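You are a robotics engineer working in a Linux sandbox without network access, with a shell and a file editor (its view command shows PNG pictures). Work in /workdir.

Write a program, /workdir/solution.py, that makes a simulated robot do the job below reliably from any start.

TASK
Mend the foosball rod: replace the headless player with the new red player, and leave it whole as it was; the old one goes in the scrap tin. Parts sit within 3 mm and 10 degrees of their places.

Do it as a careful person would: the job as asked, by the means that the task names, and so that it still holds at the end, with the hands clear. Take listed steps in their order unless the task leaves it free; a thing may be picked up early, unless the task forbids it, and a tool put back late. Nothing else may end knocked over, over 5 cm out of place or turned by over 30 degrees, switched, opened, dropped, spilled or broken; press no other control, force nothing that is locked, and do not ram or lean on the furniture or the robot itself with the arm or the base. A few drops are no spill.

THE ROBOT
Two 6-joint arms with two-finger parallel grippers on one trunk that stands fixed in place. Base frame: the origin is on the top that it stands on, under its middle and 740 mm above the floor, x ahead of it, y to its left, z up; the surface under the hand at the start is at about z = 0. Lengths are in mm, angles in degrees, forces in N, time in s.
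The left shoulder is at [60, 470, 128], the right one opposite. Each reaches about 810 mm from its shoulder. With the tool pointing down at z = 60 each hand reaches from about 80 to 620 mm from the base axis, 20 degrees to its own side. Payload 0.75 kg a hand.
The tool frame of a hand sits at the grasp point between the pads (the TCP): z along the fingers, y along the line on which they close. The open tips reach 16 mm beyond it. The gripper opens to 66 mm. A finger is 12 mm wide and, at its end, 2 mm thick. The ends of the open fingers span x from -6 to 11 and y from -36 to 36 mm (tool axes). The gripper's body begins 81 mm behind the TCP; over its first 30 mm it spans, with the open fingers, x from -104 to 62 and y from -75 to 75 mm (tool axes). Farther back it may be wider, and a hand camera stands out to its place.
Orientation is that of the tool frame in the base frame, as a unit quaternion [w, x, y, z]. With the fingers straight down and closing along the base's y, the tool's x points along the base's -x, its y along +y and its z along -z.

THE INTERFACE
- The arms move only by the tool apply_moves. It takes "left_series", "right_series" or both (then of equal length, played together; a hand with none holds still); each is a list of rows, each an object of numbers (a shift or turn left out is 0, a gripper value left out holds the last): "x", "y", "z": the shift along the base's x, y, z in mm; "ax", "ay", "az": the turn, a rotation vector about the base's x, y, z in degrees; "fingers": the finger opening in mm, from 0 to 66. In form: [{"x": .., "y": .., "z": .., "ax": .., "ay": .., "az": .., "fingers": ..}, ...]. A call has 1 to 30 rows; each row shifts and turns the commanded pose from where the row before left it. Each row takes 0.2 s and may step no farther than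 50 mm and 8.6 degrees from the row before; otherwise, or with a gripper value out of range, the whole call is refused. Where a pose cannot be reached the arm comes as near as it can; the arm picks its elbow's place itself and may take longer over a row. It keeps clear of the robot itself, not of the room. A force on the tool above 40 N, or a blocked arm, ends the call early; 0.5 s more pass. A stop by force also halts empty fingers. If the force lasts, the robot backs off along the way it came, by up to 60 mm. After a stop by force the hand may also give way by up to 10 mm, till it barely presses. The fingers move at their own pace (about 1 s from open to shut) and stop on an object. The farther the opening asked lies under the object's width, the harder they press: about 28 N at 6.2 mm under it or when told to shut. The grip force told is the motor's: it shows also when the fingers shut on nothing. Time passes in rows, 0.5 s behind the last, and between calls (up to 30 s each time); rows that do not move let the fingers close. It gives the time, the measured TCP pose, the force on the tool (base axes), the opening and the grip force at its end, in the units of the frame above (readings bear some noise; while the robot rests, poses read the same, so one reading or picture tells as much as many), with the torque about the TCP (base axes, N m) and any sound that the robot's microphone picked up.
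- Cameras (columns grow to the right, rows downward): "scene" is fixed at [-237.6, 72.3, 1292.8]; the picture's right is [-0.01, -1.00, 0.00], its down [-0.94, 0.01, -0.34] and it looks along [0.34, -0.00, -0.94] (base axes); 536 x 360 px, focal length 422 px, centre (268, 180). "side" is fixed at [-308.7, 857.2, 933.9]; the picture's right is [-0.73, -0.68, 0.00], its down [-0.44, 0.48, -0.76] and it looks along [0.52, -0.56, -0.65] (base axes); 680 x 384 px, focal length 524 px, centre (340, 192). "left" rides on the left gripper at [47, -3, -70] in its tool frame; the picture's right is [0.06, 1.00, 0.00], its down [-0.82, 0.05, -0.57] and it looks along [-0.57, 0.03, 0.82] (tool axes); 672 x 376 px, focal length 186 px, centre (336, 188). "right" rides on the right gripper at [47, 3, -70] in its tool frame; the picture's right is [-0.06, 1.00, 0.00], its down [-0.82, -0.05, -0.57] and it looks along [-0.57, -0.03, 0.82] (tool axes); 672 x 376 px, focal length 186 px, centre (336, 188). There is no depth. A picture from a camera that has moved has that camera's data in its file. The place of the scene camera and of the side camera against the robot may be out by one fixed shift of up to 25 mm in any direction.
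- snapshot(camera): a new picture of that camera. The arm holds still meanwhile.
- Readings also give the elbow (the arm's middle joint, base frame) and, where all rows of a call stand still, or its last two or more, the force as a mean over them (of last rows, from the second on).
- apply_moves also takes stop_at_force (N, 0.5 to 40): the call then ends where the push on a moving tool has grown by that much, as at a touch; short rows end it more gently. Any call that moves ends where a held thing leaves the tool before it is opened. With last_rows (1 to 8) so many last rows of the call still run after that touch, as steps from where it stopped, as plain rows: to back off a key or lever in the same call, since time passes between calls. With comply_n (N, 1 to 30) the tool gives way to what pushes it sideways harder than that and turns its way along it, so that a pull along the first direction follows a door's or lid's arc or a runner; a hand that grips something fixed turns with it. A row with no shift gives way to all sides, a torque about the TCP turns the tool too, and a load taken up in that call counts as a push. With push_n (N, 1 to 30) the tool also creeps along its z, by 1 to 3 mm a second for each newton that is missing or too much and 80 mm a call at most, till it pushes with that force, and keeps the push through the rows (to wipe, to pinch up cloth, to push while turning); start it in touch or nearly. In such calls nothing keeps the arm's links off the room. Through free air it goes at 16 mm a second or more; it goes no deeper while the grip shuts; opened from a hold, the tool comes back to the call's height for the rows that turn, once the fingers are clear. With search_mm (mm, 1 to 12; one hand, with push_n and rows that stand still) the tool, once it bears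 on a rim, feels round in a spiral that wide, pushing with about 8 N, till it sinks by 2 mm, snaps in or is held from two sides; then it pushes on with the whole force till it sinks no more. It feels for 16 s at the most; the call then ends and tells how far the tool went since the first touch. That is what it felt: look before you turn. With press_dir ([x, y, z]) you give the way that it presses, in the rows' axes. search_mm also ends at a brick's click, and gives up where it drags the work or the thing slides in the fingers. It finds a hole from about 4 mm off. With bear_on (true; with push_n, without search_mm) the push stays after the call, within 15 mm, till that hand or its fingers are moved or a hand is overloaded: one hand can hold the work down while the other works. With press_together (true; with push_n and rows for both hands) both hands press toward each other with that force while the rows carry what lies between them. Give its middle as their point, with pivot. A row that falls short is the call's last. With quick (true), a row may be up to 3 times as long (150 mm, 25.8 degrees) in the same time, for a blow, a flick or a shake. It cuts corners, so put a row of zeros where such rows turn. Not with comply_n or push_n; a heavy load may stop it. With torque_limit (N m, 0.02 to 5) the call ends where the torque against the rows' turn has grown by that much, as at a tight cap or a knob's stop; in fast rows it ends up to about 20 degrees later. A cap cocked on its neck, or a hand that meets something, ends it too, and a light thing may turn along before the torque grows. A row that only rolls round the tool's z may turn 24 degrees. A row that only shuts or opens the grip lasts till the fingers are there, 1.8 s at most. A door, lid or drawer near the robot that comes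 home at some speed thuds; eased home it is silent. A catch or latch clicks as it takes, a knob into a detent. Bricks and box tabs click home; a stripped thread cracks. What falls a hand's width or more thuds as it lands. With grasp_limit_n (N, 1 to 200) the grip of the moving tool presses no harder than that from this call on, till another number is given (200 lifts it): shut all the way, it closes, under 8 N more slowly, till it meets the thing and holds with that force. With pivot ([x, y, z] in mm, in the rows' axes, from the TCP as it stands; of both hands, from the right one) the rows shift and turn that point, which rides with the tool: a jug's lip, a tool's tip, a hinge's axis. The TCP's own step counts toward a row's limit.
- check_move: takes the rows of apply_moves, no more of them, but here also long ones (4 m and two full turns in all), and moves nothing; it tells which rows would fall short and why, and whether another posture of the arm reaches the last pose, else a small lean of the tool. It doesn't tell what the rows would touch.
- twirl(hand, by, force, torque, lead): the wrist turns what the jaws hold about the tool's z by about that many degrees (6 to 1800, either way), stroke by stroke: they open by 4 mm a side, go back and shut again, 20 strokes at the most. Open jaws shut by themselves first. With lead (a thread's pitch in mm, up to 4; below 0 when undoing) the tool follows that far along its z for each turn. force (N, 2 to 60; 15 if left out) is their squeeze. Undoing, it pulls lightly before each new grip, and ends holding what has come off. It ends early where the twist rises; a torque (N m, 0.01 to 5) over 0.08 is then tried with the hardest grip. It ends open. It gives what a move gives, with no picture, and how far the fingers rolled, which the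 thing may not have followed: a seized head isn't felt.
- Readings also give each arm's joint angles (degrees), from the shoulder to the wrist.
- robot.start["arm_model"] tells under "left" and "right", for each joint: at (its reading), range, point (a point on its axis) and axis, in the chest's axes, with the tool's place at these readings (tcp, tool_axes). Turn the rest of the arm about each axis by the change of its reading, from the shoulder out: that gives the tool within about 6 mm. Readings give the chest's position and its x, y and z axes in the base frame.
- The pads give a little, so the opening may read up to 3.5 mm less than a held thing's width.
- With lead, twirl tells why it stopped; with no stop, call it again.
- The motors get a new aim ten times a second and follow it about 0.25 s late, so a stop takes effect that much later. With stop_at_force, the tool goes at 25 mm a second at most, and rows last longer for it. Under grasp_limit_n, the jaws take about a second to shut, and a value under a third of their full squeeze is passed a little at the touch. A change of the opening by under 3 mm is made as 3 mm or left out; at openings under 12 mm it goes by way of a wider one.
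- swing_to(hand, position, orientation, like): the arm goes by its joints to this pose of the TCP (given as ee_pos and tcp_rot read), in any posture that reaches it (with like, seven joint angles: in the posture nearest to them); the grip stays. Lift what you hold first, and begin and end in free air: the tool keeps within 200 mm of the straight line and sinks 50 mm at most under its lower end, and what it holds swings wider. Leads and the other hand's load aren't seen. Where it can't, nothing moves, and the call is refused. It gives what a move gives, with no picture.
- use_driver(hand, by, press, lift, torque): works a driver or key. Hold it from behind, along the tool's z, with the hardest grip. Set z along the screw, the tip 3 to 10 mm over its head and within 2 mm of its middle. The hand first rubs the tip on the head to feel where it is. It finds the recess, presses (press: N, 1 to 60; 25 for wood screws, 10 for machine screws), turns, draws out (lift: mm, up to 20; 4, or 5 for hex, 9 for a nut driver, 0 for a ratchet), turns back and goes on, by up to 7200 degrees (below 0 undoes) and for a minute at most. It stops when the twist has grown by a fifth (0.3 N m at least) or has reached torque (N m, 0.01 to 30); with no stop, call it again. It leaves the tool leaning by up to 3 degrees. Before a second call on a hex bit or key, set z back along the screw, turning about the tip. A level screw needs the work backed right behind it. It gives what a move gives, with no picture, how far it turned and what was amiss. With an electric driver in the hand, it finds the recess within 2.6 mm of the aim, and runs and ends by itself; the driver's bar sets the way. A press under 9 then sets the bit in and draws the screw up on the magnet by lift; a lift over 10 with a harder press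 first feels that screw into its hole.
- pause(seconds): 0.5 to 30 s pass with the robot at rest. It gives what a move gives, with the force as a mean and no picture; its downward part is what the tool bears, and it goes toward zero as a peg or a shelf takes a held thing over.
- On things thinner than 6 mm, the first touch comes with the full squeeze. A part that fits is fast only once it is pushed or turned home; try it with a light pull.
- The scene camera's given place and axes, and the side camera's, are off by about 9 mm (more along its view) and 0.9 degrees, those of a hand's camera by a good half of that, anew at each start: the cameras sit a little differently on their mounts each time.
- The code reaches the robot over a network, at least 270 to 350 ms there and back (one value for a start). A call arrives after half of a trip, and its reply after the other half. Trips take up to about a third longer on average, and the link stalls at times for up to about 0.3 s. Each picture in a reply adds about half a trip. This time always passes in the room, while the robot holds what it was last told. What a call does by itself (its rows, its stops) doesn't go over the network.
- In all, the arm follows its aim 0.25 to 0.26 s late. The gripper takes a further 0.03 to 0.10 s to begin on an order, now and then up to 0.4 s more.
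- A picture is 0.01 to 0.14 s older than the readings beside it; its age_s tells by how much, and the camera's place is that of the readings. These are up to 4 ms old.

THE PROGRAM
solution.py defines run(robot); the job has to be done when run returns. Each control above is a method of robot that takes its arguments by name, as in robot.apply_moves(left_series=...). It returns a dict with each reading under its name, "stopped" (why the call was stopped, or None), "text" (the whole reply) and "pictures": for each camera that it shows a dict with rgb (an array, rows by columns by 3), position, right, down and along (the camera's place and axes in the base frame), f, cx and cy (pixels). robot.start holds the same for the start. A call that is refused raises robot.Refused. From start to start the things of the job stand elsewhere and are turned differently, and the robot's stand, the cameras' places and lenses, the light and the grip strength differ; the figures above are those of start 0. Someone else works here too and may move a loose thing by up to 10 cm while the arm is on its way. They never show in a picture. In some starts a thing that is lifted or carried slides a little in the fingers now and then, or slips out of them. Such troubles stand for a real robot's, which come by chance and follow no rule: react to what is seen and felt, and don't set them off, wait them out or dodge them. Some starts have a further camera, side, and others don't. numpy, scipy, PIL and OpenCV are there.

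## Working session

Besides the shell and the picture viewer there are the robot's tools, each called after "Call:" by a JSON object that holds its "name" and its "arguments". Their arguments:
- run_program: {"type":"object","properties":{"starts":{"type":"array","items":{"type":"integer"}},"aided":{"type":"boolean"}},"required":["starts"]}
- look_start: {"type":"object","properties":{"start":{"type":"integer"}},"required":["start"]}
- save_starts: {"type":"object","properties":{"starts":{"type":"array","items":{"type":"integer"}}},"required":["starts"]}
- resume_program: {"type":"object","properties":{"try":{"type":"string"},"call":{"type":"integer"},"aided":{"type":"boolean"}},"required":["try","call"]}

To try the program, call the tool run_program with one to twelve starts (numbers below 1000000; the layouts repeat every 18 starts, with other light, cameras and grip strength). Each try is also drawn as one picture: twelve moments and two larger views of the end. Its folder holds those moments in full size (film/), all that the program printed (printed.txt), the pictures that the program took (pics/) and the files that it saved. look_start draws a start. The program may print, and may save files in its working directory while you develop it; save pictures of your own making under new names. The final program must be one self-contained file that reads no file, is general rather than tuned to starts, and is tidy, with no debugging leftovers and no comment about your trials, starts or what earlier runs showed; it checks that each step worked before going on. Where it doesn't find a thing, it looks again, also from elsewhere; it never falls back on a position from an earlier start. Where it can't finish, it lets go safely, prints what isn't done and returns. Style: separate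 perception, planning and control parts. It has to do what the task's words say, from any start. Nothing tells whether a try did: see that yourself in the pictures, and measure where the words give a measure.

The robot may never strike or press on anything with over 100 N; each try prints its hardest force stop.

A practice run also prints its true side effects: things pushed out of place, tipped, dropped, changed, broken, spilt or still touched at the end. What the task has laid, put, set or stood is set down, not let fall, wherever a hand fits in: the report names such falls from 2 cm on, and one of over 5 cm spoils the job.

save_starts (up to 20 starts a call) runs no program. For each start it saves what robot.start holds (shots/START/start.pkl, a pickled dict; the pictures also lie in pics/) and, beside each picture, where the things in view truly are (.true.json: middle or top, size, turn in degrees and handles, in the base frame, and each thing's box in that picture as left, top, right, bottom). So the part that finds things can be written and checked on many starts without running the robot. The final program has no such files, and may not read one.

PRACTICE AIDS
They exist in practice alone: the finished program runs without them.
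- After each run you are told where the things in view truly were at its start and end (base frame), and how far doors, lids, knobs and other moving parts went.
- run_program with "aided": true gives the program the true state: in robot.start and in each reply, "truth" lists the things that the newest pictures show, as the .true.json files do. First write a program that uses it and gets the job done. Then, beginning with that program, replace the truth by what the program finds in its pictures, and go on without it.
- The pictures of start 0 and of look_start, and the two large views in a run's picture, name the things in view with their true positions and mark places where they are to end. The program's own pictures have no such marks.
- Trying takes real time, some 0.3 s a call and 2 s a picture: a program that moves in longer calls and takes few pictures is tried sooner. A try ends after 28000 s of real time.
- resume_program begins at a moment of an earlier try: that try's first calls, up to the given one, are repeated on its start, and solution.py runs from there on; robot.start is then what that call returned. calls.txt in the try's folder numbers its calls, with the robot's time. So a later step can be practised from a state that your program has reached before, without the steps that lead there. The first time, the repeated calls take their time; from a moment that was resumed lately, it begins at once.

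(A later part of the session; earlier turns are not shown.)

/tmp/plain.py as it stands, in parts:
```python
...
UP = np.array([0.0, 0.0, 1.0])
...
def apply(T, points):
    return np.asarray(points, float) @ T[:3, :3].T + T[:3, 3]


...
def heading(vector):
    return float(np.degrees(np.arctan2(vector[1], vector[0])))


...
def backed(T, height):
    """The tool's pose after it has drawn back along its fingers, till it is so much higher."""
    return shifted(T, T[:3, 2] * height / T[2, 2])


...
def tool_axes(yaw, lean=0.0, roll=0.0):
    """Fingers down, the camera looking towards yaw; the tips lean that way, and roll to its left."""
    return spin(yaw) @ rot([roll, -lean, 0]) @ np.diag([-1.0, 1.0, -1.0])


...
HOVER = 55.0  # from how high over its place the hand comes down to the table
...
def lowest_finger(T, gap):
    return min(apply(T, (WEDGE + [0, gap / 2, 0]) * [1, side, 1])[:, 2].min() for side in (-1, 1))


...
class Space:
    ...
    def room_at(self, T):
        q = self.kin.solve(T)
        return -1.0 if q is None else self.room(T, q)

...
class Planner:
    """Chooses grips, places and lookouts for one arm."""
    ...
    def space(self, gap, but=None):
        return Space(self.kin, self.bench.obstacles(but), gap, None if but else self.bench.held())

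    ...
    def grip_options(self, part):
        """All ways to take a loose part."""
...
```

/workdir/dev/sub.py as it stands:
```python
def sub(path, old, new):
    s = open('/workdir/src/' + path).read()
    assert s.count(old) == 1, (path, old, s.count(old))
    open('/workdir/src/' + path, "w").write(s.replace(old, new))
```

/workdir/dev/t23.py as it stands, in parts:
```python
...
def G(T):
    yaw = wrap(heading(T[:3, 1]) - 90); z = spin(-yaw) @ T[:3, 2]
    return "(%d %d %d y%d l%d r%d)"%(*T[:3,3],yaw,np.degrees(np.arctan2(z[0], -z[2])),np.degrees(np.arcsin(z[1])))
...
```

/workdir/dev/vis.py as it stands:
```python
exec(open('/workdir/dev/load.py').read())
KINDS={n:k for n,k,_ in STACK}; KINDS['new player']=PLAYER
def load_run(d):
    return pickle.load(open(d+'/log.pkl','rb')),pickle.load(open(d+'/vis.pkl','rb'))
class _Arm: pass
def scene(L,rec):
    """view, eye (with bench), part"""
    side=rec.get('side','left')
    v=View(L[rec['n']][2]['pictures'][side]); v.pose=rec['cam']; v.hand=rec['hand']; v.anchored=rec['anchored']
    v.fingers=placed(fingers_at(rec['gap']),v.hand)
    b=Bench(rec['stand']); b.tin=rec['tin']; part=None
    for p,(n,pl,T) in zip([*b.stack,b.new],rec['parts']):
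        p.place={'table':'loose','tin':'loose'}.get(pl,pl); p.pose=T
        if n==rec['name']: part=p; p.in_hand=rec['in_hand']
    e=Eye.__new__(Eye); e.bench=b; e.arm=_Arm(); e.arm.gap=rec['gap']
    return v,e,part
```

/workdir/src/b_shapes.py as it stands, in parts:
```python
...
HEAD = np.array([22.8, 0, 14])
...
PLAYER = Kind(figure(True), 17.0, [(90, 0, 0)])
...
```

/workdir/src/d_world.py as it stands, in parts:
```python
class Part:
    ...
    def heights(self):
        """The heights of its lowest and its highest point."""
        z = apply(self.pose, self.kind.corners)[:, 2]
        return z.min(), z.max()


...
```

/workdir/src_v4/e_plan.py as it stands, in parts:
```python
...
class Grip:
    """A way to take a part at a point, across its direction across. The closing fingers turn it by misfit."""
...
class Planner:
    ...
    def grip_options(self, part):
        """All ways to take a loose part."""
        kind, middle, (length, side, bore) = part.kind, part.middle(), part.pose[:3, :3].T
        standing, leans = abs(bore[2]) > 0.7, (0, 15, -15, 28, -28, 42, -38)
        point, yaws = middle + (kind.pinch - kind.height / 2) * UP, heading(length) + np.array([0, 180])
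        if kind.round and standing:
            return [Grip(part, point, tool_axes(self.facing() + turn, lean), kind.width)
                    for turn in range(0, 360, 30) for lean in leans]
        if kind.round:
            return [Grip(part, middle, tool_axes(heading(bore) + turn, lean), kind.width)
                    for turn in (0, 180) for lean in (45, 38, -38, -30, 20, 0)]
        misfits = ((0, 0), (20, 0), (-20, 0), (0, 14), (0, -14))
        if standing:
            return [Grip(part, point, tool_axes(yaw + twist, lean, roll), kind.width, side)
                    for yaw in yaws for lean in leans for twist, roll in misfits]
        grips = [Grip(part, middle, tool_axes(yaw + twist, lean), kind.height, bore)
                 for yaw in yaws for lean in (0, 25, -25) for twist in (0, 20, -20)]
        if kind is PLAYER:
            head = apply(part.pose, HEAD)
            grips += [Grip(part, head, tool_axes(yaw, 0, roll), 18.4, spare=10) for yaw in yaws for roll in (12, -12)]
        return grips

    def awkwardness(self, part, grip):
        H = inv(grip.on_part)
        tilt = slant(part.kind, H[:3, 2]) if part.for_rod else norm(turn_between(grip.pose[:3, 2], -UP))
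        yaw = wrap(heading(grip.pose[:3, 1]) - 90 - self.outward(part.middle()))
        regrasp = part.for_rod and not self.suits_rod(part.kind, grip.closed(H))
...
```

```bash
cd /workdir; cat src/f_control.py
```

```text
# ======================================================================
# Control
# ======================================================================

class Friction:
    """Learns by how much each joint stays behind its aim, as it rises and as it falls."""

    USUAL = np.array([[0.2, 0.3, 0.1, 0.4, 0.5, 0.3], [-0.2, -1.8, -1.0, -0.4, -0.2, -0.3]])
    SPREAD = np.array([0.15, 0.7, 0.6, 0.25, 0.3, 0.2])
    NOISE = np.array([0.12, 0.15, 0.15, 0.2, 0.17, 0.2])

    def __init__(self):
        self.notes = [np.zeros((0, 6)) for _ in range(6)]

    @staticmethod
    def place(q):
        return q[[1, 2, 4]] / 30.0

    def learn(self, q, way, lag, run):
        for j in np.flatnonzero(way):
            usual = self.USUAL[int(way[j] < 0), j]
            note = [*self.place(q), way[j], lag[j] - usual, self.NOISE[j] * (1 if run[j] > 0.6 else 1.8)]
            self.notes[j] = np.vstack([self.notes[j][-59:], note])

    def lead(self, q):
        lead = self.USUAL.copy()
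        for j, notes in enumerate(self.notes):
            asked = np.array([[*self.place(q), way] for way in (1, -1)])
            both = np.vstack([asked, notes[:, :4]])
            near = np.exp(-0.5 * ((both[:, None, :3] - both[:, :3]) ** 2).sum(axis=2))
            K = self.SPREAD[j] ** 2 * (0.5 + 0.5 * near) * (0.7 + 0.3 * np.outer(both[:, 3], both[:, 3]))
            if len(notes):
                lead[:, j] += K[:2, 2:] @ np.linalg.solve(K[2:, 2:] + np.diag(notes[:, 5] ** 2), notes[:, 4])
        return lead


class Arm:
    """Moves one arm in the frame of its own readings, with each joint's aim leading by its friction."""

    STICKS = np.array([0.0, 0.0, 0.0, 0.4, 0.2, 0.6])

    def __init__(self, robot, side):
        self.robot, self.side = robot, side
        start = robot.start
        chest = pose(start["chest position"], np.array(start["chest axes"]).T)
        self.kin, self.friction = Kinematics(start["arm_model"][side], chest), Friction()
        self.sounds = ""
        self.note(start)
        self.aim = self.pose.copy()

    def note(self, reply):
        w, x, y, z = reply[self.side + "_tcp_rot"]
        self.gap = reply[self.side + "_finger_gap"]
        self.force = np.array(reply[self.side + "_wrist_force"])
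        self.sounds += str(reply.get("heard") or "")
        self.q = np.array(reply[self.side + "_joint angles"])[Kinematics.JOINTS]
        self.locate(pose(reply[self.side + "_ee_pos"], Rotation.from_quat([x, y, z, w]).as_matrix()))

    def locate(self, T):
        self.pose = T
        q = self.kin.inverse(T, self.q)
        if q is not None:
            self.q = q

    def send(self, aims, fingers=None, rest=0, **options):
        """Plays a series of aims, a row each."""
        rows = []
        for aim in aims:
            step = step_between(self.aim, aim)
            count = max(1, int(np.ceil(max(norm(step[:3]) / 49, norm(step[3:]) / 8.4))))
            rows += [dict(zip(("x", "y", "z", "ax", "ay", "az"), map(float, step / count))) for _ in range(count)]
            self.aim = aim
        rows += [{"x": 0.0} for _ in range(rest)]
        if fingers is not None:
            rows[0]["fingers"] = float(fingers)
        for first in range(0, len(rows), 30):
            reply = self.robot.apply_moves(**{self.side + "_series": rows[first:first + 30]}, **options)
            self.note(reply)
            if reply["stopped"] or "out of reach" in reply["text"]:
                self.aim, self.friction = self.pose.copy(), Friction()
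                raise Setback(f"the arm stopped: {reply['stopped'] or 'it gets no farther'}")

    def follow(self, path, learn=True, **options):
        """Runs through the joint angles of path, one set a row."""
        q_aim = self.kin.inverse(self.aim, self.q)
        q_aim = self.q.copy() if q_aim is None else q_aim
        leads = np.linspace(self.friction.lead(path[0]), self.friction.lead(path[-1]), len(path))
        last, way, run, aims = self.q.copy(), np.zeros(6), np.zeros(6), []
        for q, lead in zip(path, leads):
            change = q - last
            moves = (np.abs(change) > 0.04) | (change * way > 0)
            run = np.where(moves, np.abs(change) + run * (change * way > 0), run)
            way, last = np.where(moves, np.sign(change), way), np.where(moves, q, last)
            q_aim = np.where(moves, q + np.where(way > 0, lead[0], lead[1]), q_aim)
            aims.append(self.kin.forward(q_aim))
        self.send(aims, rest=1, **options)
        if learn:
            self.friction.learn(self.q, way, q_aim - self.q, run)

    @staticmethod
    def shares(rows, ease):
        """The shares of a way that is so many rows long at which its rows end."""
        ends = [rows - left for left in ((0.6, 0.2) if ease else ()) if left < 0.7 * rows] + [rows]
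        return np.r_[np.linspace(0, ends[0], int(np.ceil(ends[0])) + 1)[1:-1], ends] / rows

    def line(self, goal, pace, **options):
        """Goes straight to a pose, at most pace mm a row. Wrist joints that would only stick are left alone."""
        step, q, path = step_between(self.pose, goal), self.q, []
        poses = [stepped(self.pose, step * share)
                 for share in self.shares(max(norm(step[:3]) / pace, norm(step[3:]) / 7, 0.01), pace > 6)]
        for T in poses:
            q = self.kin.inverse(T, q)
            if q is None or self.kin.margin(q) < 1:
                raise NoWay("a pose is out of the arm's reach")
            path.append(q)
        idle = np.abs(np.array(path) - self.q).max(axis=0) < self.STICKS
        for q, T in zip(path, poses):
            q[idle] = self.q[idle]
            now, J, _ = self.kin.chain(q)
            q[:3] += np.linalg.solve(J[:3, :3], T[:3, 3] - now[:3, 3])
        self.follow(path, **options)

    def sweep(self, postures, **options):
        """Goes by its joints through these postures, slowing at each."""
        path, last = [], self.q
        for q in postures:
            poses = [self.kin.forward(between) for between in np.linspace(last, q, 9)]
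            steps = np.array([step_between(a, b) for a, b in zip(poses, poses[1:])])
            rows = 8 * (np.linalg.norm(steps.reshape(-1, 2, 3), axis=2) / [38, 7.5]).max()
            path += [last + (q - last) * share for share in self.shares(max(rows, 0.01), True)]
            last = q
        self.follow(path, **options)


class Hand:
    """Moves the hand in the true frame."""

    def __init__(self, arm, calibration, planner):
        self.arm, self.calibration, self.planner, self.bench = arm, calibration, planner, planner.bench

    def pose(self):
        return self.calibration.true(self.arm.pose, self.arm.q)

    def miss(self, goal):
        return self.pose()[:3, 3] - goal[:3, 3]

    def move(self, goal, pace=20.0, **options):
        options.setdefault("learn", not self.threaded())
        self.arm.line(self.calibration.reading(goal, self.arm.q)[0], pace, **options)

    def travel(self, goal, fingers=None):
        """Goes to a pose by a free way."""
        kin, start = self.arm.kin, self.pose()
        q = kin.inverse(start, self.arm.q)
        route = self.planner.space(max(self.arm.gap, fingers or 0)).route(start, self.arm.q if q is None else q, goal)
        self.arm.sweep([self.calibration.reading(kin.forward(q), q)[1] for q in route], fingers=fingers)

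    def threaded(self):
        """Whether the hand holds a part that is on the rod."""
        held = self.bench.held()
        if held is None:
            return False
        mouth = (self.pose() @ held.in_hand)[:3, 3]
        return self.bench.from_rod(mouth) < 8 and mouth[2] < ROD_TOP

    def rise(self):
        """Draws back till fingers and load are over the rod, or over the parts on the table."""
        now, held = self.pose(), self.bench.held()
        tips = apply(now, TIP * UP)
        lowest = tips[2] if held is None else apply(now @ held.in_hand, held.kind.corners)[:, 2].min()
        at_rod = self.bench.from_rod(tips) < 30
        height = (ROD_TOP + (22 if held else 30) if at_rod else HOVER) - lowest
        if height < 8:
            return
        space, pace = self.planner.space(self.arm.gap), 12 if self.threaded() else 20
        goals = [raised(now, height)] if at_rod else [backed(now, height), raised(now, height)]
        goal = max(goals, key=lambda T: min(space.room_at(T), 3))
        for extra in (0, 15, 30):
            self.move(raised(goal, extra), pace)
            if self.miss(goal)[2] > -12:
                return
        raise Setback("the hand is stuck")

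    def touch_down(self, goal, deepest):
        """Lowers the hand to a pose, and below it till it bears on something."""
        self.move(raised(goal, 7), 14)
        for z in np.r_[2.0, np.arange(-1.5, -deepest - 0.1, -2.5)]:
            self.move(raised(goal, z), 4, learn=False)
            if z < 0 and self.miss(goal)[2] - z > 1.8:
                break

    def press(self, top, sound):
        """Presses straight down on what it touches at pose top, harder at each step, till it hears this sound."""
        for _ in range(20):
            if sound in self.arm.sounds or self.miss(top)[2] < -8:
                break
            last = norm(self.arm.force) > 34  # the robot stops at 40 N, so this step has to do
            drift = self.miss(top) * [1, 1, 0]
            self.arm.send([shifted(self.arm.aim, -(12 if last else 3) * UP - 0.5 * drift)], rest=1)
            if last:
                break

    def fingers(self, gap, squeeze=200.0):
        self.arm.send([], fingers=gap, rest=3, grasp_limit_n=squeeze)

    def holds(self):
        return self.arm.gap > 10.5
```

```bash
cd /workdir; cat src/g_job.py
```

```text
# ======================================================================
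# The job
# ======================================================================

class Worker:
    """One arm with its camera, and the steps that it can do."""

    HIGH, MIDDLE, LOW = (320, 290), (220, 290, 170), (130, 170, 230, 290)  # heights of lookouts

    def __init__(self, robot, side, bench):
        self.bench, self.arm = bench, Arm(robot, side)
        self.calibration = Calibration(self.arm.kin)
        self.eye = Eye(robot, self.arm, self.calibration, bench)
        self.planner = Planner(self.arm.kin, bench)
        self.hand = Hand(self.arm, self.calibration, self.planner)
        self.home, self.opening = pose(self.arm.kin.shoulder + [230, 0, 195], tool_axes(0)), 66.0

    def reach(self, goal):
        """Goes to a pose if there is a way, and tells whether there is. Empty fingers open."""
        try:
            self.hand.travel(goal, fingers=None if self.bench.held() else 66)
        except NoWay:
            return False
        return True

    def go_home(self):
        if not any(self.reach(shifted(self.home, shift)) for shift in ([0, 0, 0], [-40, -60, 0], [-40, 60, 0])):
            raise Setback("the arm finds no way home")

    # ---- Looking for things

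    def visit(self, lookouts):
        """Stops at each of these lookouts that the arm can get to."""
        return (lookout for lookout in lookouts if lookout is not None and self.reach(lookout))

    def find_stand(self, guesses, first):
        """Looks at the stand from several sides, which calibrates the hand. Returns the pictures."""
        planner, eye, lower = self.planner, self.eye, () if first else (230, 170)
        lookouts = itertools.chain(planner.lookouts(guesses, self.HIGH + lower, (0, 40, -40)),
                                   planner.lookouts(planner.all_over(), self.HIGH))
        for _ in self.visit(lookouts):
            views = [eye.snapshot()]
            if eye.meet_stand(views[0], first):
                lookouts = (planner.lookout(self.bench.stand[:3, 3], [planner.facing() + turn], (z, 290, 230, 170))
                            for turn, z in ((-45, 300), (90, 320), (45, 295), (0, 285)))
                views += [eye.look(rough=True) for _ in self.visit(lookouts)]
                if sum(view.anchored for view in views[1:]) >= 2:
                    return views
                self.calibration.restart(self.bench.stand[:3, 3])
        raise Trouble("the rod is nowhere to be seen")

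    def roam(self, last, spot):
        """Stops at lookouts round a place, where the fixed cameras hint at what spot finds, and all over."""
        planner = self.planner
        yield from self.visit(planner.lookouts(last, self.MIDDLE, (0, 80, -80)))
        self.go_home()
        yield from self.visit(planner.lookouts(self.eye.hints(spot)[:4], self.MIDDLE))
        yield from self.visit(planner.lookouts(planner.all_over(), self.MIDDLE))

    def find_tin(self):
        last = [] if self.bench.tin is None else [self.bench.tin[:3, 3]]
        stops = self.roam(last, lambda view, others: [spot_tin(view, others)])
        return any(self.eye.see_tin([self.eye.look()]) for _ in stops)

    def find(self, part):
        """Looks for a lost part, on the rod too if it was lost there."""
        eye, bench, part.place = self.eye, self.bench, None
        if not part.doubtful:
            part.lost_at = part.middle()
        by_rod = bench.from_rod(part.lost_at) < 50
        lookouts = self.planner.lookouts([bench.stand[:3, 3]] if by_rod else [], self.HIGH[::-1], (-20, 50))
        stops = self.roam([part.lost_at], lambda view, others: spot_parts(view, part.kind, others, bench.ground))
        for _ in itertools.chain(self.visit(lookouts), stops):
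            view = eye.look()
            if by_rod and view.anchored and eye.see_topmost(view, part) or eye.see_anywhere([view], part):
                return True
        return False

    def examine(self, part):
        """Looks from close by, and from two sides, at a part that was seen from afar."""
        spot = part.middle()
        stops = itertools.islice(self.visit(self.planner.lookouts([spot], self.LOW, (0, 70, -70))), 2)
        if self.eye.see_anywhere([self.eye.look() for _ in stops], part) and apart(part.middle(), spot) < 30:
            part.doubtful = False
            return
        part.mirages.append(spot)
        if apart(part.middle(), spot) < 30:
            part.place = None

    # ---- Taking and letting go

    def take(self, part, grip):
        """Closes the fingers on a part."""
        hand, eye, kind = self.hand, self.eye, part.kind
        on_rod, planned, tips = part.place == "rod", part.pose, apply(grip.pose, TIP * UP)[2]

        def aim(first=False):
            view = eye.look()
            seen = eye.see_on_rod(view, part, [planned[2, 3]]) if on_rod else eye.see_in_place(view, part)
            if not seen and (first or not on_rod and eye.misses(view, part)):
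                part.place = None
                raise Setback("it is not where it was")
            change = step_between(planned, part.pose)
            if norm(change[:3]) > 14 or norm(change[3:]) > 12:
                raise Setback("it has moved")
            return grip.pose if on_rod else part.pose @ grip.on_part

        self.opening = grip.gap
        part.failed_grips += 1
        hand.travel(backed(grip.pose, (ROD_TOP + 30 if on_rod else HOVER) - tips), fingers=grip.gap)
        goal = aim(first=True)
        if not on_rod:
            hand.move(backed(goal, part.heights()[1] + 5 - tips), 12)
            goal = aim()
        hand.move(goal, 12 if on_rod else 6)
        goal = aim()
        for allowed in (2.5, 4):
            if norm(hand.miss(goal)) > allowed:
                hand.move(goal, 4)
        if norm(hand.miss(goal)) > 4.5:
            raise Setback("the fingers do not get round it")
        in_hand = grip.closed(inv(hand.pose()) @ part.pose)
        if kind.reversible and in_hand[2, 2] > 0:
            in_hand = in_hand @ pose(kind.height * UP, rot([180, 0, 0]))
        hand.fingers(0, 7.0 if kind.soft and not on_rod else 200.0)
        if not (-10 if kind.soft else -3.5) < self.arm.gap - grip.width < 1.5:
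            raise Setback("the fingers have missed it")
        part.grip, part.in_hand, part.place, part.failed_grips = grip, in_hand, "hand", 0
        eye.see_held(eye.snapshot(), part, just_taken=True)

    def check_held(self, view, part):
        """Makes sure that a part is still held, and tells whether the picture shows how."""
        if not self.hand.holds():
            raise Setback("it has slipped out")
        return self.eye.see_held(view, part)

    def lift(self, part):
        self.hand.rise()
        seen = self.check_held(self.eye.look(), part)
        self.hand.rise()
        return seen

    def let_go(self, part):
        self.hand.fingers(self.opening)
        part.pose, part.place = self.hand.pose() @ part.in_hand, None
        self.hand.rise()

    def recover(self):
        """Finds out whether something is still held, and gets the hand into free air."""
        self.arm.send([], rest=2)
        held = self.bench.held()
        if held and not self.hand.holds():
            self.let_go(held)
        elif not held:
            self.hand.fingers(self.opening)
        self.hand.rise()

    # ---- Delivering: each of these tells whether the part has got there

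    def set_down(self, part, T):
        self.hand.touch_down(T @ inv(part.in_hand), 10)
        self.let_go(part)
        part.pose, part.place = part.kind.settled(self.bench.ground(part.middle()), part.pose[:3, :3]), "loose"
        return self.eye.see_in_place(self.eye.look(), part) or self.find(part)

    def lower(self, part):
        """Lets the held part go on whatever lies right under it."""
        over_rod = self.bench.from_rod(part.middle()) < 20
        ground = self.bench.next_seat() if over_rod else self.bench.ground(part.middle())[2]
        with suppress(Setback):
            goal = self.planner.over_rod(raised(self.hand.pose(), ground - part.heights()[0]))
            self.hand.move(goal, 5, stop_at_force=12)
        self.let_go(part)

    def look_down(self, part):
        """Looks at where the held part is to go, and makes sure that it is still held as planned."""
        view, planned = self.eye.look(), part.in_hand
        self.check_held(view, part)
        slide = step_between(planned, part.in_hand)
        if norm(slide[:3]) > 6 or norm(slide[3:]) > 6:
            raise Setback("it has slid in the fingers")
        return view

    def park(self, part, taker=None):
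        """Stands the held part on the table, for this arm or another to take again."""
        self.lift(part)
        for T in itertools.islice(self.planner.parkings(part, (taker or self).planner, part.middle()), 8):
            if self.reach(backed(T @ inv(part.in_hand), HOVER)):
                if self.eye.sees_bare(self.look_down(part), T, part.kind):
                    return self.set_down(part, T) and part.place == "loose"
                self.bench.taken.append(T[:3, 3])
        raise Trouble(f"there is no room on the table for the {part.name}")

    def scrap(self, part):
        """Sets the held part down in the tin."""
        eye, bench = self.eye, self.bench
        self.lift(part)
        for height in (130, HOVER):
            T, tin = self.planner.scrapping(part), bench.tin
            self.hand.travel(backed(T @ inv(part.in_hand), height))
            if not (eye.see_tin_in_place(self.look_down(part)) or self.find_tin()):
                raise Trouble("the scrap tin is nowhere to be seen")
            if apart(tin[:3, 3], bench.tin[:3, 3]) > (30 if height > HOVER else 8):
                raise Setback("the tin has moved")
        found = self.set_down(part, T)
        for _ in self.visit(self.planner.lookouts([bench.tin[:3, 3]], self.LOW)):
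            if eye.see_tin([eye.look()]):
                break
        return found and bench.in_tin(part.middle())

    def fit(self, part):
        """Threads the held part on the rod and lowers it to its seat."""
        hand, eye, planner, seat = self.hand, self.eye, self.planner, self.bench.next_seat()
        self.arm.sounds = ""
        if not hand.threaded():
            if not (self.lift(part) and planner.suits_rod(part.kind, part.in_hand)):
                self.park(part)
                return False
            self.thread(part)
        goal = planner.over_rod(planner.at_rod(part, seat))
        hand.touch_down(goal, 1.5 + goal[2, 3] - planner.over_rod(raised(goal, -5))[2, 3])
        self.let_go(part)
        found = eye.see_topmost(eye.look(), part) or self.find(part)
        return found and part.place == "rod" and part.pose[2, 3] < seat + (8 if part.kind is CAP else 4)

    def thread(self, part):
        """Gets the end of the rod into the bore of the held part."""
        hand, eye, planner = self.hand, self.eye, self.planner
        hand.travel(planner.at_rod(part, ROD_TOP + 24))
        for attempt, (x, y) in enumerate([(0, 0), (0, 0), (0, 0), (1.2, 0), (-1.2, 0), (0, 1.2), (0, -1.2)]):
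            if not (self.check_held(eye.look(), part) and planner.suits_rod(part.kind, part.in_hand)):
                raise Setback("it has slid in the fingers")
            end = shifted(planner.at_rod(part, ROD_TOP), [x, y, 0])
            for z in (14, 8, 3):
                hand.move(raised(end, z), 4)
            if apart((hand.pose() @ part.in_hand)[:3, 3], (end @ part.in_hand)[:3, 3]) < min(1.4 + 0.3 * attempt, 2.2):
                for z in (-2, -5, -8):
                    hand.move(raised(end, z), 3, learn=False)
                    if hand.miss(end)[2] - z > 4:
                        break
                self.check_held(eye.snapshot(), part)
                if part.pose[2, 3] < ROD_TOP - 5 and self.bench.from_rod(part.pose[:3, 3]) < 5:
                    return
            hand.move(raised(end, 24), 8)
        raise Setback("it does not go on the rod")

    # ---- Finishing

    def press_home(self, cap):
        """Presses on the cap with the fingertips, and tells whether it has snapped on."""
        hand = self.hand
        if "snap" not in self.arm.sounds:
            place = raised(self.bench.stand, cap.pose[2, 3] + cap.kind.height)[:3, 3]
            top = pose(place, tool_axes(self.planner.facing())) @ pose(-TIP * UP)
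            hand.travel(raised(top, 22), fingers=8)
            self.eye.look()
            for z in (10, 4, 0):
                hand.move(raised(top, z), 4, learn=z > 0)
            hand.press(top, "snap")
            hand.move(raised(top, 25), learn=False)
        return "snap" in self.arm.sounds

    def inspect(self):
        """Tells whether the rod looks whole."""
        lookouts = self.planner.lookouts([self.bench.stand[:3, 3]], self.HIGH, (30, -50, 70))
        return any(self.eye.look().anchored for _ in self.visit(lookouts))


class Job:
    """Strips the rod down to the headless player, scraps that, and builds the rod up with the new one."""

    def __init__(self, robot):
        sightings = [spot_stand(View(picture), WHOLE_ROD) for picture in robot.start["pictures"].values()]
        self.guesses = [seen.pose for seen in sorted(filter(None, sightings), key=lambda seen: -seen.merit)]
        bench = self.bench = Bench(self.guesses[0] if self.guesses else pose(-1000 * UP))
        self.workers = [Worker(robot, side, bench) for side in ("left", "right")]
        self.main = self.active = self.nearest(bench.stand[:3, 3])
        self.shaken = False  # whether the active arm has yet to recover from a setback

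        old = next(part for part in bench.stack if part.kind is HEADLESS)
        above = bench.stack[bench.stack.index(old) + 1:]
        self.steps = [
            ("find the rod, the tin and the new player", self.survey),
            *((f"take the {part.name} off", partial(self.bring, part, Worker.park)) for part in reversed(above)),
            ("put the headless player in the tin", partial(self.bring, old, Worker.scrap)),
            *((f"put the {part.name} on", partial(self.bring, part, Worker.fit)) for part in [bench.new, *above]),
            ("press the cap home", lambda: self.use(self.main).press_home(above[-1])),
            ("check the rod", lambda: self.use(self.main).inspect())]

    def do(self):
        while self.steps:
            self.persist(*self.steps[0])
            self.steps.pop(0)

    def persist(self, name, step, attempts=14):
        """Repeats a step till it says that it is done, and gets the hand clear after each setback."""
        for _ in range(attempts):
            try:
                if self.shaken:
                    self.active.recover()
                self.shaken = False
                if step():
                    return
            except Setback as setback:
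                print(f"Trying again to {name}, as {setback}.")
                self.shaken = True
        raise Trouble(f"the tries to {name} keep failing")

    def nearest(self, spot):
        return min(self.workers, key=lambda worker: worker.planner.distance(spot))

    def both(self, first):
        return sorted(self.workers, key=lambda worker: worker is not first)

    def use(self, worker):
        """Gets a worker ready, and the other one out of its way."""
        if worker is not self.active:
            self.active.go_home()
            self.active = worker
        if not worker.calibration.sights:
            worker.find_stand([self.bench.stand[:3, 3]], first=False)
        return worker

    def survey(self):
        bench, main = self.bench, self.main
        views = main.find_stand([guess[:3, 3] for guess in self.guesses], first=True)
        bench.move_stand(main.calibration.recentre() @ bench.stand)
        views = [main.eye.place_camera(view) for view in (*views, main.eye.first)]
        if not (main.eye.see_tin(views[:-1]) or any(self.use(worker).find_tin() for worker in self.both(main))):
            raise Trouble("the scrap tin is nowhere to be seen")
        bench.chart(views)
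        main.eye.see_anywhere(views, bench.new)
        self.locate(bench.new, main)
        return True

    def locate(self, part, worker):
        """Makes sure of where a part is, with this worker's camera if it reaches there."""
        for _ in range(16):
            if part.place is None:
                if not any(self.use(seeker).find(part) for seeker in self.both(self.active)):
                    break
            elif part.doubtful:
                spot = part.middle()
                self.use(worker if worker.planner.distance(spot) < 620 else self.nearest(spot)).examine(part)
            else:
                return
        raise Trouble(f"the {part.name} is nowhere to be seen")

    def bring(self, part, deliver):
        """Takes a part and delivers it. What only the other arm can reach, that one hands over on the table."""
        worker = self.main if part.for_rod else self.nearest(self.bench.tin[:3, 3])
        if part.place != "hand":
            self.locate(part, worker)
            takers = self.both(worker if part.place == "loose" else self.main)
            options = ((taker, grip) for taker in takers for grip in taker.planner.grips(part)[:6])
            options = list(itertools.islice(options, part.failed_grips + 1))
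            if not options:
                if not part.for_rod and self.bench.in_tin(part.middle()):
                    return True
                raise Trouble(f"no hand has room to take the {part.name}")
            taker, grip = options[part.failed_grips % len(options)]
            self.use(taker).take(part, grip)
        if self.active is worker:
            return deliver(worker, part)
        self.active.park(part, worker)
        return False

    def withdraw(self):
        """Sets down what is still held, and takes the hand away."""
        worker, held = self.active, self.bench.held
        with suppress(Trouble):
            self.persist("set the held part down", lambda: not held() or worker.park(held()), attempts=3)
        with suppress(Setback):
            if held():
                worker.lower(held())
        with suppress(Setback):
            worker.hand.rise()
            worker.go_home()


def run(robot):
    job = Job(robot)
    try:
        job.do()
    except (Trouble, robot.Refused) as trouble:
        print(f"Stopped, as {trouble}. Not done: {'; '.join(name for name, _ in job.steps)}.")
    with suppress(robot.Refused):
        job.withdraw()
```

```bash
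cd /workdir; cat dev/t42.py; cat dev/t41.py; cat dev/sub.py; cat dev/t25.py
```

```text
"""share of landing poses without a grip"""
exec(open('/workdir/dev/t23.py').read().split("if __name__")[0])
rng=np.random.default_rng(int(sys.argv[1])); N=int(sys.argv[2]); bad=[]; n=0; t0=time.time()
only=sys.argv[3:] 
while n<N:
    s=int(rng.integers(18)); b,new=bench_of(s); k=int(rng.choice([3,4,5,6,7,5,3]))
    for q in b.stack[k+1:]: q.place=None
    p=b.stack[k]; p.place='loose'; kind=p.kind
    spot=b.stand[:3,3]+np.r_[rng.normal(0,100,2),0]
    rest=kind.rests[rng.integers(len(kind.rests))]
    if not kind.round and rng.random()<.5: rest=rot([180,0,0])@rest
    p.pose=kind.resting(b.ground(spot),spin(rng.uniform(0,360))@rest)
    pts=apply(p.pose,kind.skin); g=np.array([b.ground(x)[2] for x in pts[::3]])
    obs=b.obstacles(but=p); obs=obs[obs[:,2]>p.heights()[0]+1]
    if (pts[::3,2]<g-1).any() or np.linalg.norm(pts[:,None]-obs,axis=2).min()<4 or np.linalg.norm(pts[:,:2],axis=1).min()<52 or np.linalg.norm(pts[:,:2]-[60,470],axis=1).min()<90 or spot[0]<-130: continue
    n+=1
    if only and str(n) not in only: continue
    gs=[Planner(kk,b).grips(p) for kk in kins[:1]]
    if not gs[0]: gs.append(Planner(kins[1],b).grips(p))
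    if not any(gs):
        print(n,'L',s,p.name,'rel',(p.middle()-b.stand[:3,3]).round(),'abs',p.middle()[:2].round(),'yaw %.0f'%heading(p.pose[:3,0]),'bore',p.pose[:3,2].round(1),flush=True); bad.append(n)
print(len(bad),'of',N,'%.0fs'%(time.time()-t0),*bad)
exec(open('/workdir/dev/vis.py').read())
L,V=load_run('runs/025_start1000')
recs={r['n']:r for r in V}
for ns in ((278,280),(284,280),(278,273)):
    vs=[scene(L,recs[n]) for n in ns]; v,e,p=vs[0]; p.lost_at=np.array([180,116,270.])
    print(ns,e.see_anywhere([x[0] for x in vs],p),p.middle(),p.pose[:3,2])
def sub(path, old, new):
    s = open('/workdir/src/' + path).read()
    assert s.count(old) == 1, (path, old, s.count(old))
    open('/workdir/src/' + path, "w").write(s.replace(old, new))
"""routes: random loose parts (upright or toppled) with the others parked; plan the whole regrasp chain with routes"""
__name__='x'
exec(open('/workdir/dev/t23.py').read())
import copy
rng=np.random.default_rng(int(sys.argv[1]))
cache={}
def parked(s):
    if s not in cache:
        b,new=bench_of(s);L,R=[Planner(k,b) for k in kins]
        for p in b.stack[:3:-1]:
            g=L.grips(p)[0];grab(p,g);p.pose=next(L.parkings(p,L,b.stand[:3,3]));p.place='loose'
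        cache[s]=[p.pose for p in b.stack]
    b,new=bench_of(s)
    for p,T in zip(b.stack[4:],cache[s][4:]): p.pose,p.place=T,'loose'
    b.stack[3].place=None
    return b,new
stats=dict(n=0,noway=0,nogrip=0,nopark=0,ok=0,routes=0,tmax=0)
def go(pl,gap,a,T):
    t=time.time();stats['routes']+=1
    try: r=pl.space(gap).route(a,pl.kin.solve(a),T)
    except NoWay as e: r=None;stats['noway']+=1
    t=time.time()-t;stats['tmax']=max(stats['tmax'],t)
    return ' [%s %.1fs]'%('NOWAY '+G(a)+'>'+G(T) if r is None else len(r),t),r
for trial in range(int(sys.argv[2])):
    s=rng.integers(18);b,new=parked(s);L,R=[Planner(k,b) for k in kins]
    p=[*b.stack,b.new][rng.integers(3,9)];p.place=None
    while True:
        spot=b.stand[:3,3]+[*rng.uniform(-220,220,2),0]
        if b.bare_share(spot,35)>.99 and all(apart(spot,o.middle())>60 for o in b.parts('loose')): break
    k=rng.integers(0,len(p.kind.rests));p.pose=p.kind.resting(spot,spin(rng.uniform(0,360))@p.kind.rests[k]);p.place='loose'
    line=f'{s:2d} {p.name:16s} rest{k} at {(spot-b.stand[:3,3])[:2].round()} ';t=time.time();stats['n']+=1
    at={pl:pose(pl.kin.shoulder+[230,0,195],tool_axes(0)) for pl in (L,R)}
    for n in range(6):
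        w=L if p.for_rod else R
        for tk in (w,R if w is L else L):
            gs=tk.grips(p)
            if gs: break
        if not gs: line+=f' NOGRIP {p.middle()}';stats['nogrip']+=1;break
        g=gs[0];H=backed(g.pose,HOVER-apply(g.pose,TIP*UP)[2])
        txt,r=go(tk,g.gap,at[tk],H);line+=txt
        grab(p,g);line+=' '+'LR'[tk is R]+G(g.pose)[G(g.pose).index('y'):-1]+' sl%d'%slant(p.kind,p.in_hand[:3,2])
        H=backed(g.pose,HOVER)
        if tk is w and (not p.for_rod or L.suits_rod(p.kind,p.in_hand)):
            T=L.at_rod(p,ROD_TOP+24) if p.for_rod else backed(R.scrapping(p)@inv(p.in_hand),130)
            line+=go(tk,g.width,H,T)[0]+' OK';stats['ok']+=1;break
        for T in itertools.islice(tk.parkings(p,w,H[:3,3]),5):
            H2=backed(T@inv(p.in_hand),HOVER);txt,r=go(tk,g.width,H,H2);line+=txt
            if r: break
        else: line+=' NOPARK';stats['nopark']+=1;break
        line+=' ->'+G(H2);at[tk]=H2
        p.pose=p.kind.settled(apply(T,p.kind.middle)*[1,1,0],T[:3,:3]);p.place='loose'
    if 'NO' in line or 'OK' not in line or len(sys.argv)>3: print(line,'%.1fs'%(time.time()-t),flush=True)
print(stats)
```

```bash
cd /workdir; export OMP_NUM_THREADS=1 OPENBLAS_NUM_THREADS=1; python3 - <<'E'
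exec(open('dev/sub.py').read())
sub("e_plan.py", '''        if kind.round:
            return [Grip(part, middle, tool_axes(heading(bore) + turn, lean), kind.width)
                    for turn in (0, 180) for lean in (45, 38, -38, -30, 20, 0)]
        misfits = ((0, 0), (20, 0), (-20, 0), (0, 14), (0, -14))
        if standing:
            return [Grip(part, point, tool_axes(yaw + twist, lean, roll), kind.width, side)
                    for yaw in yaws for lean in leans for twist, roll in misfits]
        grips = [Grip(part, middle, tool_axes(yaw + twist, lean), kind.height, bore)
                 for yaw in yaws for lean in (0, 25, -25) for twist in (0, 20, -20)]
        if kind is PLAYER:
            head = apply(part.pose, HEAD)
            grips += [Grip(part, head, tool_axes(yaw, 0, roll), 18.4, spare=10) for yaw in yaws for roll in (12, -12)]
        return grips
''', '''        misfits = ((0, 0), (20, 0), (-20, 0), (0, 14), (0, -14))
        if standing:
            return [Grip(part, point, tool_axes(yaw + twist, lean, roll), kind.width, side)
                    for yaw in yaws for lean in leans for twist, roll in misfits]
        yaws = heading(bore) + np.array([90, -90])
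        grips = [Grip(part, middle, tool_axes(yaw + twist, lean, roll), kind.height, bore)
                 for yaw in yaws for lean in (0, 25, -25, 42) for twist, roll in misfits]
        if kind.round:
            grips += [Grip(part, middle, tool_axes(yaw + 90 + twist, lean), kind.width, np.cross(bore, UP))
                      for yaw in yaws for lean in (45, 38, -38, -30, 20, -15, 0) for twist in (0, 20, -20)]
        if kind is PLAYER:
            head = apply(part.pose, HEAD)
            grips += [Grip(part, head, tool_axes(yaw, 0, roll), 18.4, spare=10) for yaw in yaws for roll in (12, -12)]
        return grips
''')
E
timeout 550 python3 dev/t42.py 1 150
```

```text
8 L 16 headless player rel [ 27. -98.  14.] abs [217.  52.] yaw 77 bore [ 0. -0. -1.]
30 L 8 upper spacer rel [ 40. -40.  16.] abs [280. 160.] yaw -56 bore [ 0.6 -0.8  0. ]
56 L 10 upper spacer rel [-56. -68.   9.] abs [84. 32.] yaw -52 bore [ 0.6 -0.8  0. ]
71 L 12 headless player rel [75. -9.  9.] abs [215.  91.] yaw 108 bore [1.  0.3 0. ]
86 L 0 upper spacer rel [-40. -57.  16.] abs [100.  43.] yaw 106 bore [-0.3  1.   0. ]
120 L 12 end cap rel [-49. -80.  10.] abs [91. 20.] yaw -49 bore [ 0.7 -0.8  0. ]
125 L 6 end cap rel [-40.  27.  18.] abs [200. 227.] yaw 109 bore [-0.3  0.9  0. ]
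7 of 150 45s 8 30 56 71 86 120 125
```

```bash
cd /workdir; export OMP_NUM_THREADS=1 OPENBLAS_NUM_THREADS=1; cat > dev/t43.py <<'E'
src=open('/workdir/dev/t42.py').read()
src=src.replace("bad.append(n)","""bad.append(n)
        for kk in kins:
            pl=Planner(kk,b); rs=[]
            for g in pl.grip_options(p):
                sp=pl.space(g.gap,but=p)
                rs.append((min(sp.room_at(backed(g.pose,h*HOVER)) for h in (0,.3,.6,1)),lowest_finger(g.pose,g.gap)-p.heights()[0],G(g.pose),[round(sp.room_at(backed(g.pose,h*HOVER)),1) for h in (0,.3,.6,1)],g.gap))
            for r in sorted([r for r in rs if r[1]>1],key=lambda r:-r[0])[:3]: print('    ',r)
""")
exec(src)
E
python3 dev/t43.py 1 150 8 30 56 71 86 120 125
```

```text
8 L 16 headless player rel [ 27. -98.  14.] abs [217.  52.] yaw 77 bore [ 0. -0. -1.]
     (np.float64(-0.8957052288670759), np.float64(5.9981931362244225), '(214 52 27 y-102 l0 r13)', [np.float64(-0.9), np.float64(5.4), np.float64(17.5), np.float64(22.2)], np.float64(47.6))
     (np.float64(-0.9113935697152158), np.float64(4.937107991106895), '(213 49 27 y75 l15 r-13)', [np.float64(-0.9), np.float64(4.6), np.float64(20.0), np.float64(26.2)], np.float64(47.579907064920576))
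     (np.float64(-0.9113935697152158), np.float64(4.937107991106895), '(213 49 27 y-104 l-15 r13)', [np.float64(-0.9), np.float64(4.6), np.float64(21.1), np.float64(43.7)], np.float64(47.579907064920576))
     (np.float64(-0.9113935697152158), np.float64(4.937107991106895), '(213 49 27 y75 l15 r-13)', [np.float64(-0.9), np.float64(4.6), np.float64(20.0), np.float64(26.2)], np.float64(47.579907064920576))
     (np.float64(-0.9543311449589993), np.float64(4.411070961185963), '(213 46 26 y74 l29 r-11)', [np.float64(-1.0), np.float64(3.1), np.float64(20.4), np.float64(44.5)], np.float64(47.53013993502654))
     (np.float64(-0.9543311449589993), np.float64(4.411070961185963), '(213 46 26 y-105 l-29 r11)', [np.float64(-1.0), np.float64(3.1), np.float64(20.4), np.float64(44.5)], np.float64(47.53013993502654))
30 L 8 upper spacer rel [ 40. -40.  16.] abs [280. 160.] yaw -56 bore [ 0.6 -0.8  0. ]
     (np.float64(2.879260125178678), np.float64(3.0608983848622486), '(285 156 26 y-35 l-29 r0)', [np.float64(2.9), np.float64(14.5), np.float64(22.2), np.float64(31.0)], np.float64(50.0))
     (np.float64(2.675376639168588), np.float64(2.800432682711108), '(286 155 25 y-35 l-38 r0)', [np.float64(2.7), np.float64(8.6), np.float64(12.9), np.float64(15.3)], np.float64(50.0))
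     (np.float64(2.6753766391685847), np.float64(2.800432682711108), '(286 155 25 y144 l38 r0)', [np.float64(2.7), np.float64(8.6), np.float64(12.9), np.float64(15.4)], np.float64(49.99999999999999))
     (np.float64(2.931639390155233), np.float64(2.671394308380405), '(282 151 24 y104 l45 r0)', [np.float64(2.9), np.float64(17.9), np.float64(39.3), np.float64(59.3)], np.float64(50.0))
     (np.float64(2.51682932307331), np.float64(2.800432682711108), '(282 152 25 y104 l38 r0)', [np.float64(2.5), np.float64(17.8), np.float64(35.1), np.float64(53.8)], np.float64(50.0))
     (np.float64(2.51682932307331), np.float64(2.800432682711108), '(282 152 25 y-75 l-38 r0)', [np.float64(2.5), np.float64(17.8), np.float64(35.1), np.float64(53.8)], np.float64(50.0))
56 L 10 upper spacer rel [-56. -68.   9.] abs [84. 32.] yaw -52 bore [ 0.6 -0.8  0. ]
     (np.float64(-1.0), np.float64(2.715224196614077), '(90 37 17 y-141 l42 r0)', [np.float64(-1.0), np.float64(-1.0), np.float64(-1.0), np.float64(-1.0)], np.float64(48.000000000000014))
     (np.float64(-1.0), np.float64(2.715224196614077), '(92 34 17 y-161 l42 r0)', [np.float64(-1.0), np.float64(-1.0), np.float64(-1.0), np.float64(-1.0)], np.float64(58.00000000000001))
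     (-1.0, np.float64(2.671394308380405), '(87 24 17 y108 l45 r0)', [-1.0, -1.0, -1.0, -1.0], np.float64(50.00000000000001))
     (np.float64(-1.0), np.float64(3.2828084562369426), '(89 33 19 y18 l-25 r0)', [np.float64(-1.0), np.float64(-1.0), np.float64(-1.0), np.float64(-1.0)], np.float64(58.00000000000001))
     (np.float64(-1.0), np.float64(3.282808456236939), '(89 33 19 y-161 l24 r0)', [np.float64(-1.0), np.float64(-1.0), np.float64(-1.0), np.float64(-1.0)], np.float64(58.00000000000001))
     (-1.0, np.float64(2.715224196614077), '(90 37 17 y-141 l42 r0)', [-1.0, -1.0, -1.0, -1.0], np.float64(48.000000000000014))
71 L 12 headless player rel [75. -9.  9.] abs [215.  91.] yaw 108 bore [1.  0.3 0. ]
     (np.float64(-0.14202907838313195), np.float64(5.300000000000004), '(215 91 21 y128 l0 r0)', [np.float64(-0.1), np.float64(2.7), np.float64(2.7), np.float64(13.2)], np.float64(60.0))
     (np.float64(-0.1420290783831586), np.float64(5.300000000000004), '(215 91 21 y-51 l0 r0)', [np.float64(-0.1), np.float64(2.7), np.float64(2.7), np.float64(13.2)], np.float64(60.00000000000001))
     (np.float64(-0.14202907838316037), np.float64(3.5828084562369398), '(218 87 20 y128 l24 r0)', [np.float64(-0.1), np.float64(15.0), np.float64(26.9), np.float64(33.8)], np.float64(60.0))
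     (np.float64(0.7888595648716872), np.float64(3.0152241966140796), '(217 83 18 y108 l42 r0)', [np.float64(0.8), np.float64(12.7), np.float64(29.6), np.float64(52.6)], np.float64(50.00000000000001))
     (np.float64(-0.14095673270928222), np.float64(3.015224196614078), '(220 84 18 y128 l41 r0)', [np.float64(-0.1), np.float64(16.6), np.float64(35.1), 60.0], np.float64(60.0))
     (np.float64(-0.14202907838316037), np.float64(3.5828084562369398), '(218 87 20 y128 l24 r0)', [np.float64(-0.1), np.float64(15.0), np.float64(26.9), np.float64(33.8)], np.float64(60.0))
86 L 0 upper spacer rel [-40. -57.  16.] abs [100.  43.] yaw 106 bore [-0.3  1.   0. ]
     (np.float64(-1.0), np.float64(2.7152241966140753), '(107 45 25 y-163 l42 r0)', [np.float64(-1.0), np.float64(-1.0), np.float64(-1.0), np.float64(-1.0)], np.float64(48.00000000000001))
     (np.float64(-1.0), np.float64(2.7152241966140753), '(106 48 25 y-143 l42 r0)', [np.float64(-1.0), np.float64(-1.0), np.float64(-1.0), np.float64(-1.0)], np.float64(58.0))
     (np.float64(-1.0), np.float64(2.715224196614077), '(107 42 25 y176 l42 r0)', [np.float64(-1.0), np.float64(-1.0), np.float64(-1.0), np.float64(0.1)], np.float64(58.0))
     (np.float64(2.5891364159886052), np.float64(2.671394308380405), '(104 36 24 y126 l45 r0)', [np.float64(2.6), np.float64(16.2), np.float64(31.2), np.float64(47.5)], np.float64(50.0))
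     (np.float64(2.231456536233166), np.float64(2.800432682711106), '(103 37 25 y126 l38 r0)', [np.float64(2.2), np.float64(13.0), np.float64(20.9), np.float64(36.1)], np.float64(50.0))
     (np.float64(2.2314565362331633), np.float64(2.800432682711106), '(103 37 25 y-53 l-38 r0)', [np.float64(2.2), np.float64(13.0), np.float64(20.9), np.float64(36.1)], np.float64(50.0))
120 L 12 end cap rel [-49. -80.  10.] abs [91. 20.] yaw -49 bore [ 0.7 -0.8  0. ]
     (np.float64(-1.0), np.float64(4.065224196614075), '(98 22 19 y-158 l41 r0)', [np.float64(-1.0), np.float64(-1.0), np.float64(-1.0), np.float64(-1.0)], np.float64(54.0))
     (-1.0, np.float64(4.021394308380401), '(93 12 18 y111 l45 r0)', [-1.0, -1.0, -1.0, -1.0], np.float64(52.7))
     (np.float64(-7.5149416797369355), np.float64(5.2051424215862525), '(92 17 21 y-48 l-15 r0)', [np.float64(-7.5), np.float64(-3.1), np.float64(-0.7), np.float64(8.8)], np.float64(42.7))
     (np.float64(0.8519389722320696), np.float64(4.4108983848622465), '(94 15 20 y-48 l-29 r0)', [np.float64(0.9), np.float64(12.7), np.float64(20.0), np.float64(30.7)], np.float64(42.7))
     (np.float64(0.851938972232066), np.float64(4.021394308380401), '(96 13 18 y131 l45 r0)', [np.float64(0.9), np.float64(16.4), np.float64(31.3), np.float64(50.3)], np.float64(42.70000000000001))
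     (np.float64(0.851938972232066), np.float64(4.150432682711104), '(95 14 19 y131 l38 r0)', [np.float64(0.9), np.float64(18.4), np.float64(29.6), np.float64(44.8)], np.float64(42.70000000000001))
125 L 6 end cap rel [-40.  27.  18.] abs [200. 227.] yaw 109 bore [-0.3  0.9  0. ]
     (np.float64(3.766889241618429), np.float64(4.0652241966140785), '(192 224 26 y18 l42 r0)', [np.float64(3.8), np.float64(18.5), np.float64(32.4), np.float64(58.7)], np.float64(44.00000000000001))
     (np.float64(3.421177501783328), np.float64(4.632808456236942), '(195 225 28 y-161 l-24 r0)', [np.float64(3.4), np.float64(9.9), np.float64(17.5), np.float64(27.1)], np.float64(44.00000000000001))
     (np.float64(3.3974899821539326), np.float64(4.150432682711106), '(195 233 27 y-51 l38 r0)', [np.float64(3.4), np.float64(8.8), np.float64(16.9), np.float64(34.6)], np.float64(52.70000000000001))
     (-1.0, np.float64(6.350000000000003), '(200 227 29 y-161 l0 r0)', [-1.0, -1.0, -1.0, -1.0], np.float64(44.00000000000001))
     (-1.0, np.float64(6.350000000000003), '(200 227 29 y-141 l0 r0)', [-1.0, -1.0, -1.0, -1.0], np.float64(54.0))
     (-1.0, np.float64(6.350000000000003), '(200 227 29 y178 l0 r0)', [-1.0, -1.0, -1.0, -1.0], np.float64(54.0))
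7 of 150 36s 8 30 56 71 86 120 125
```

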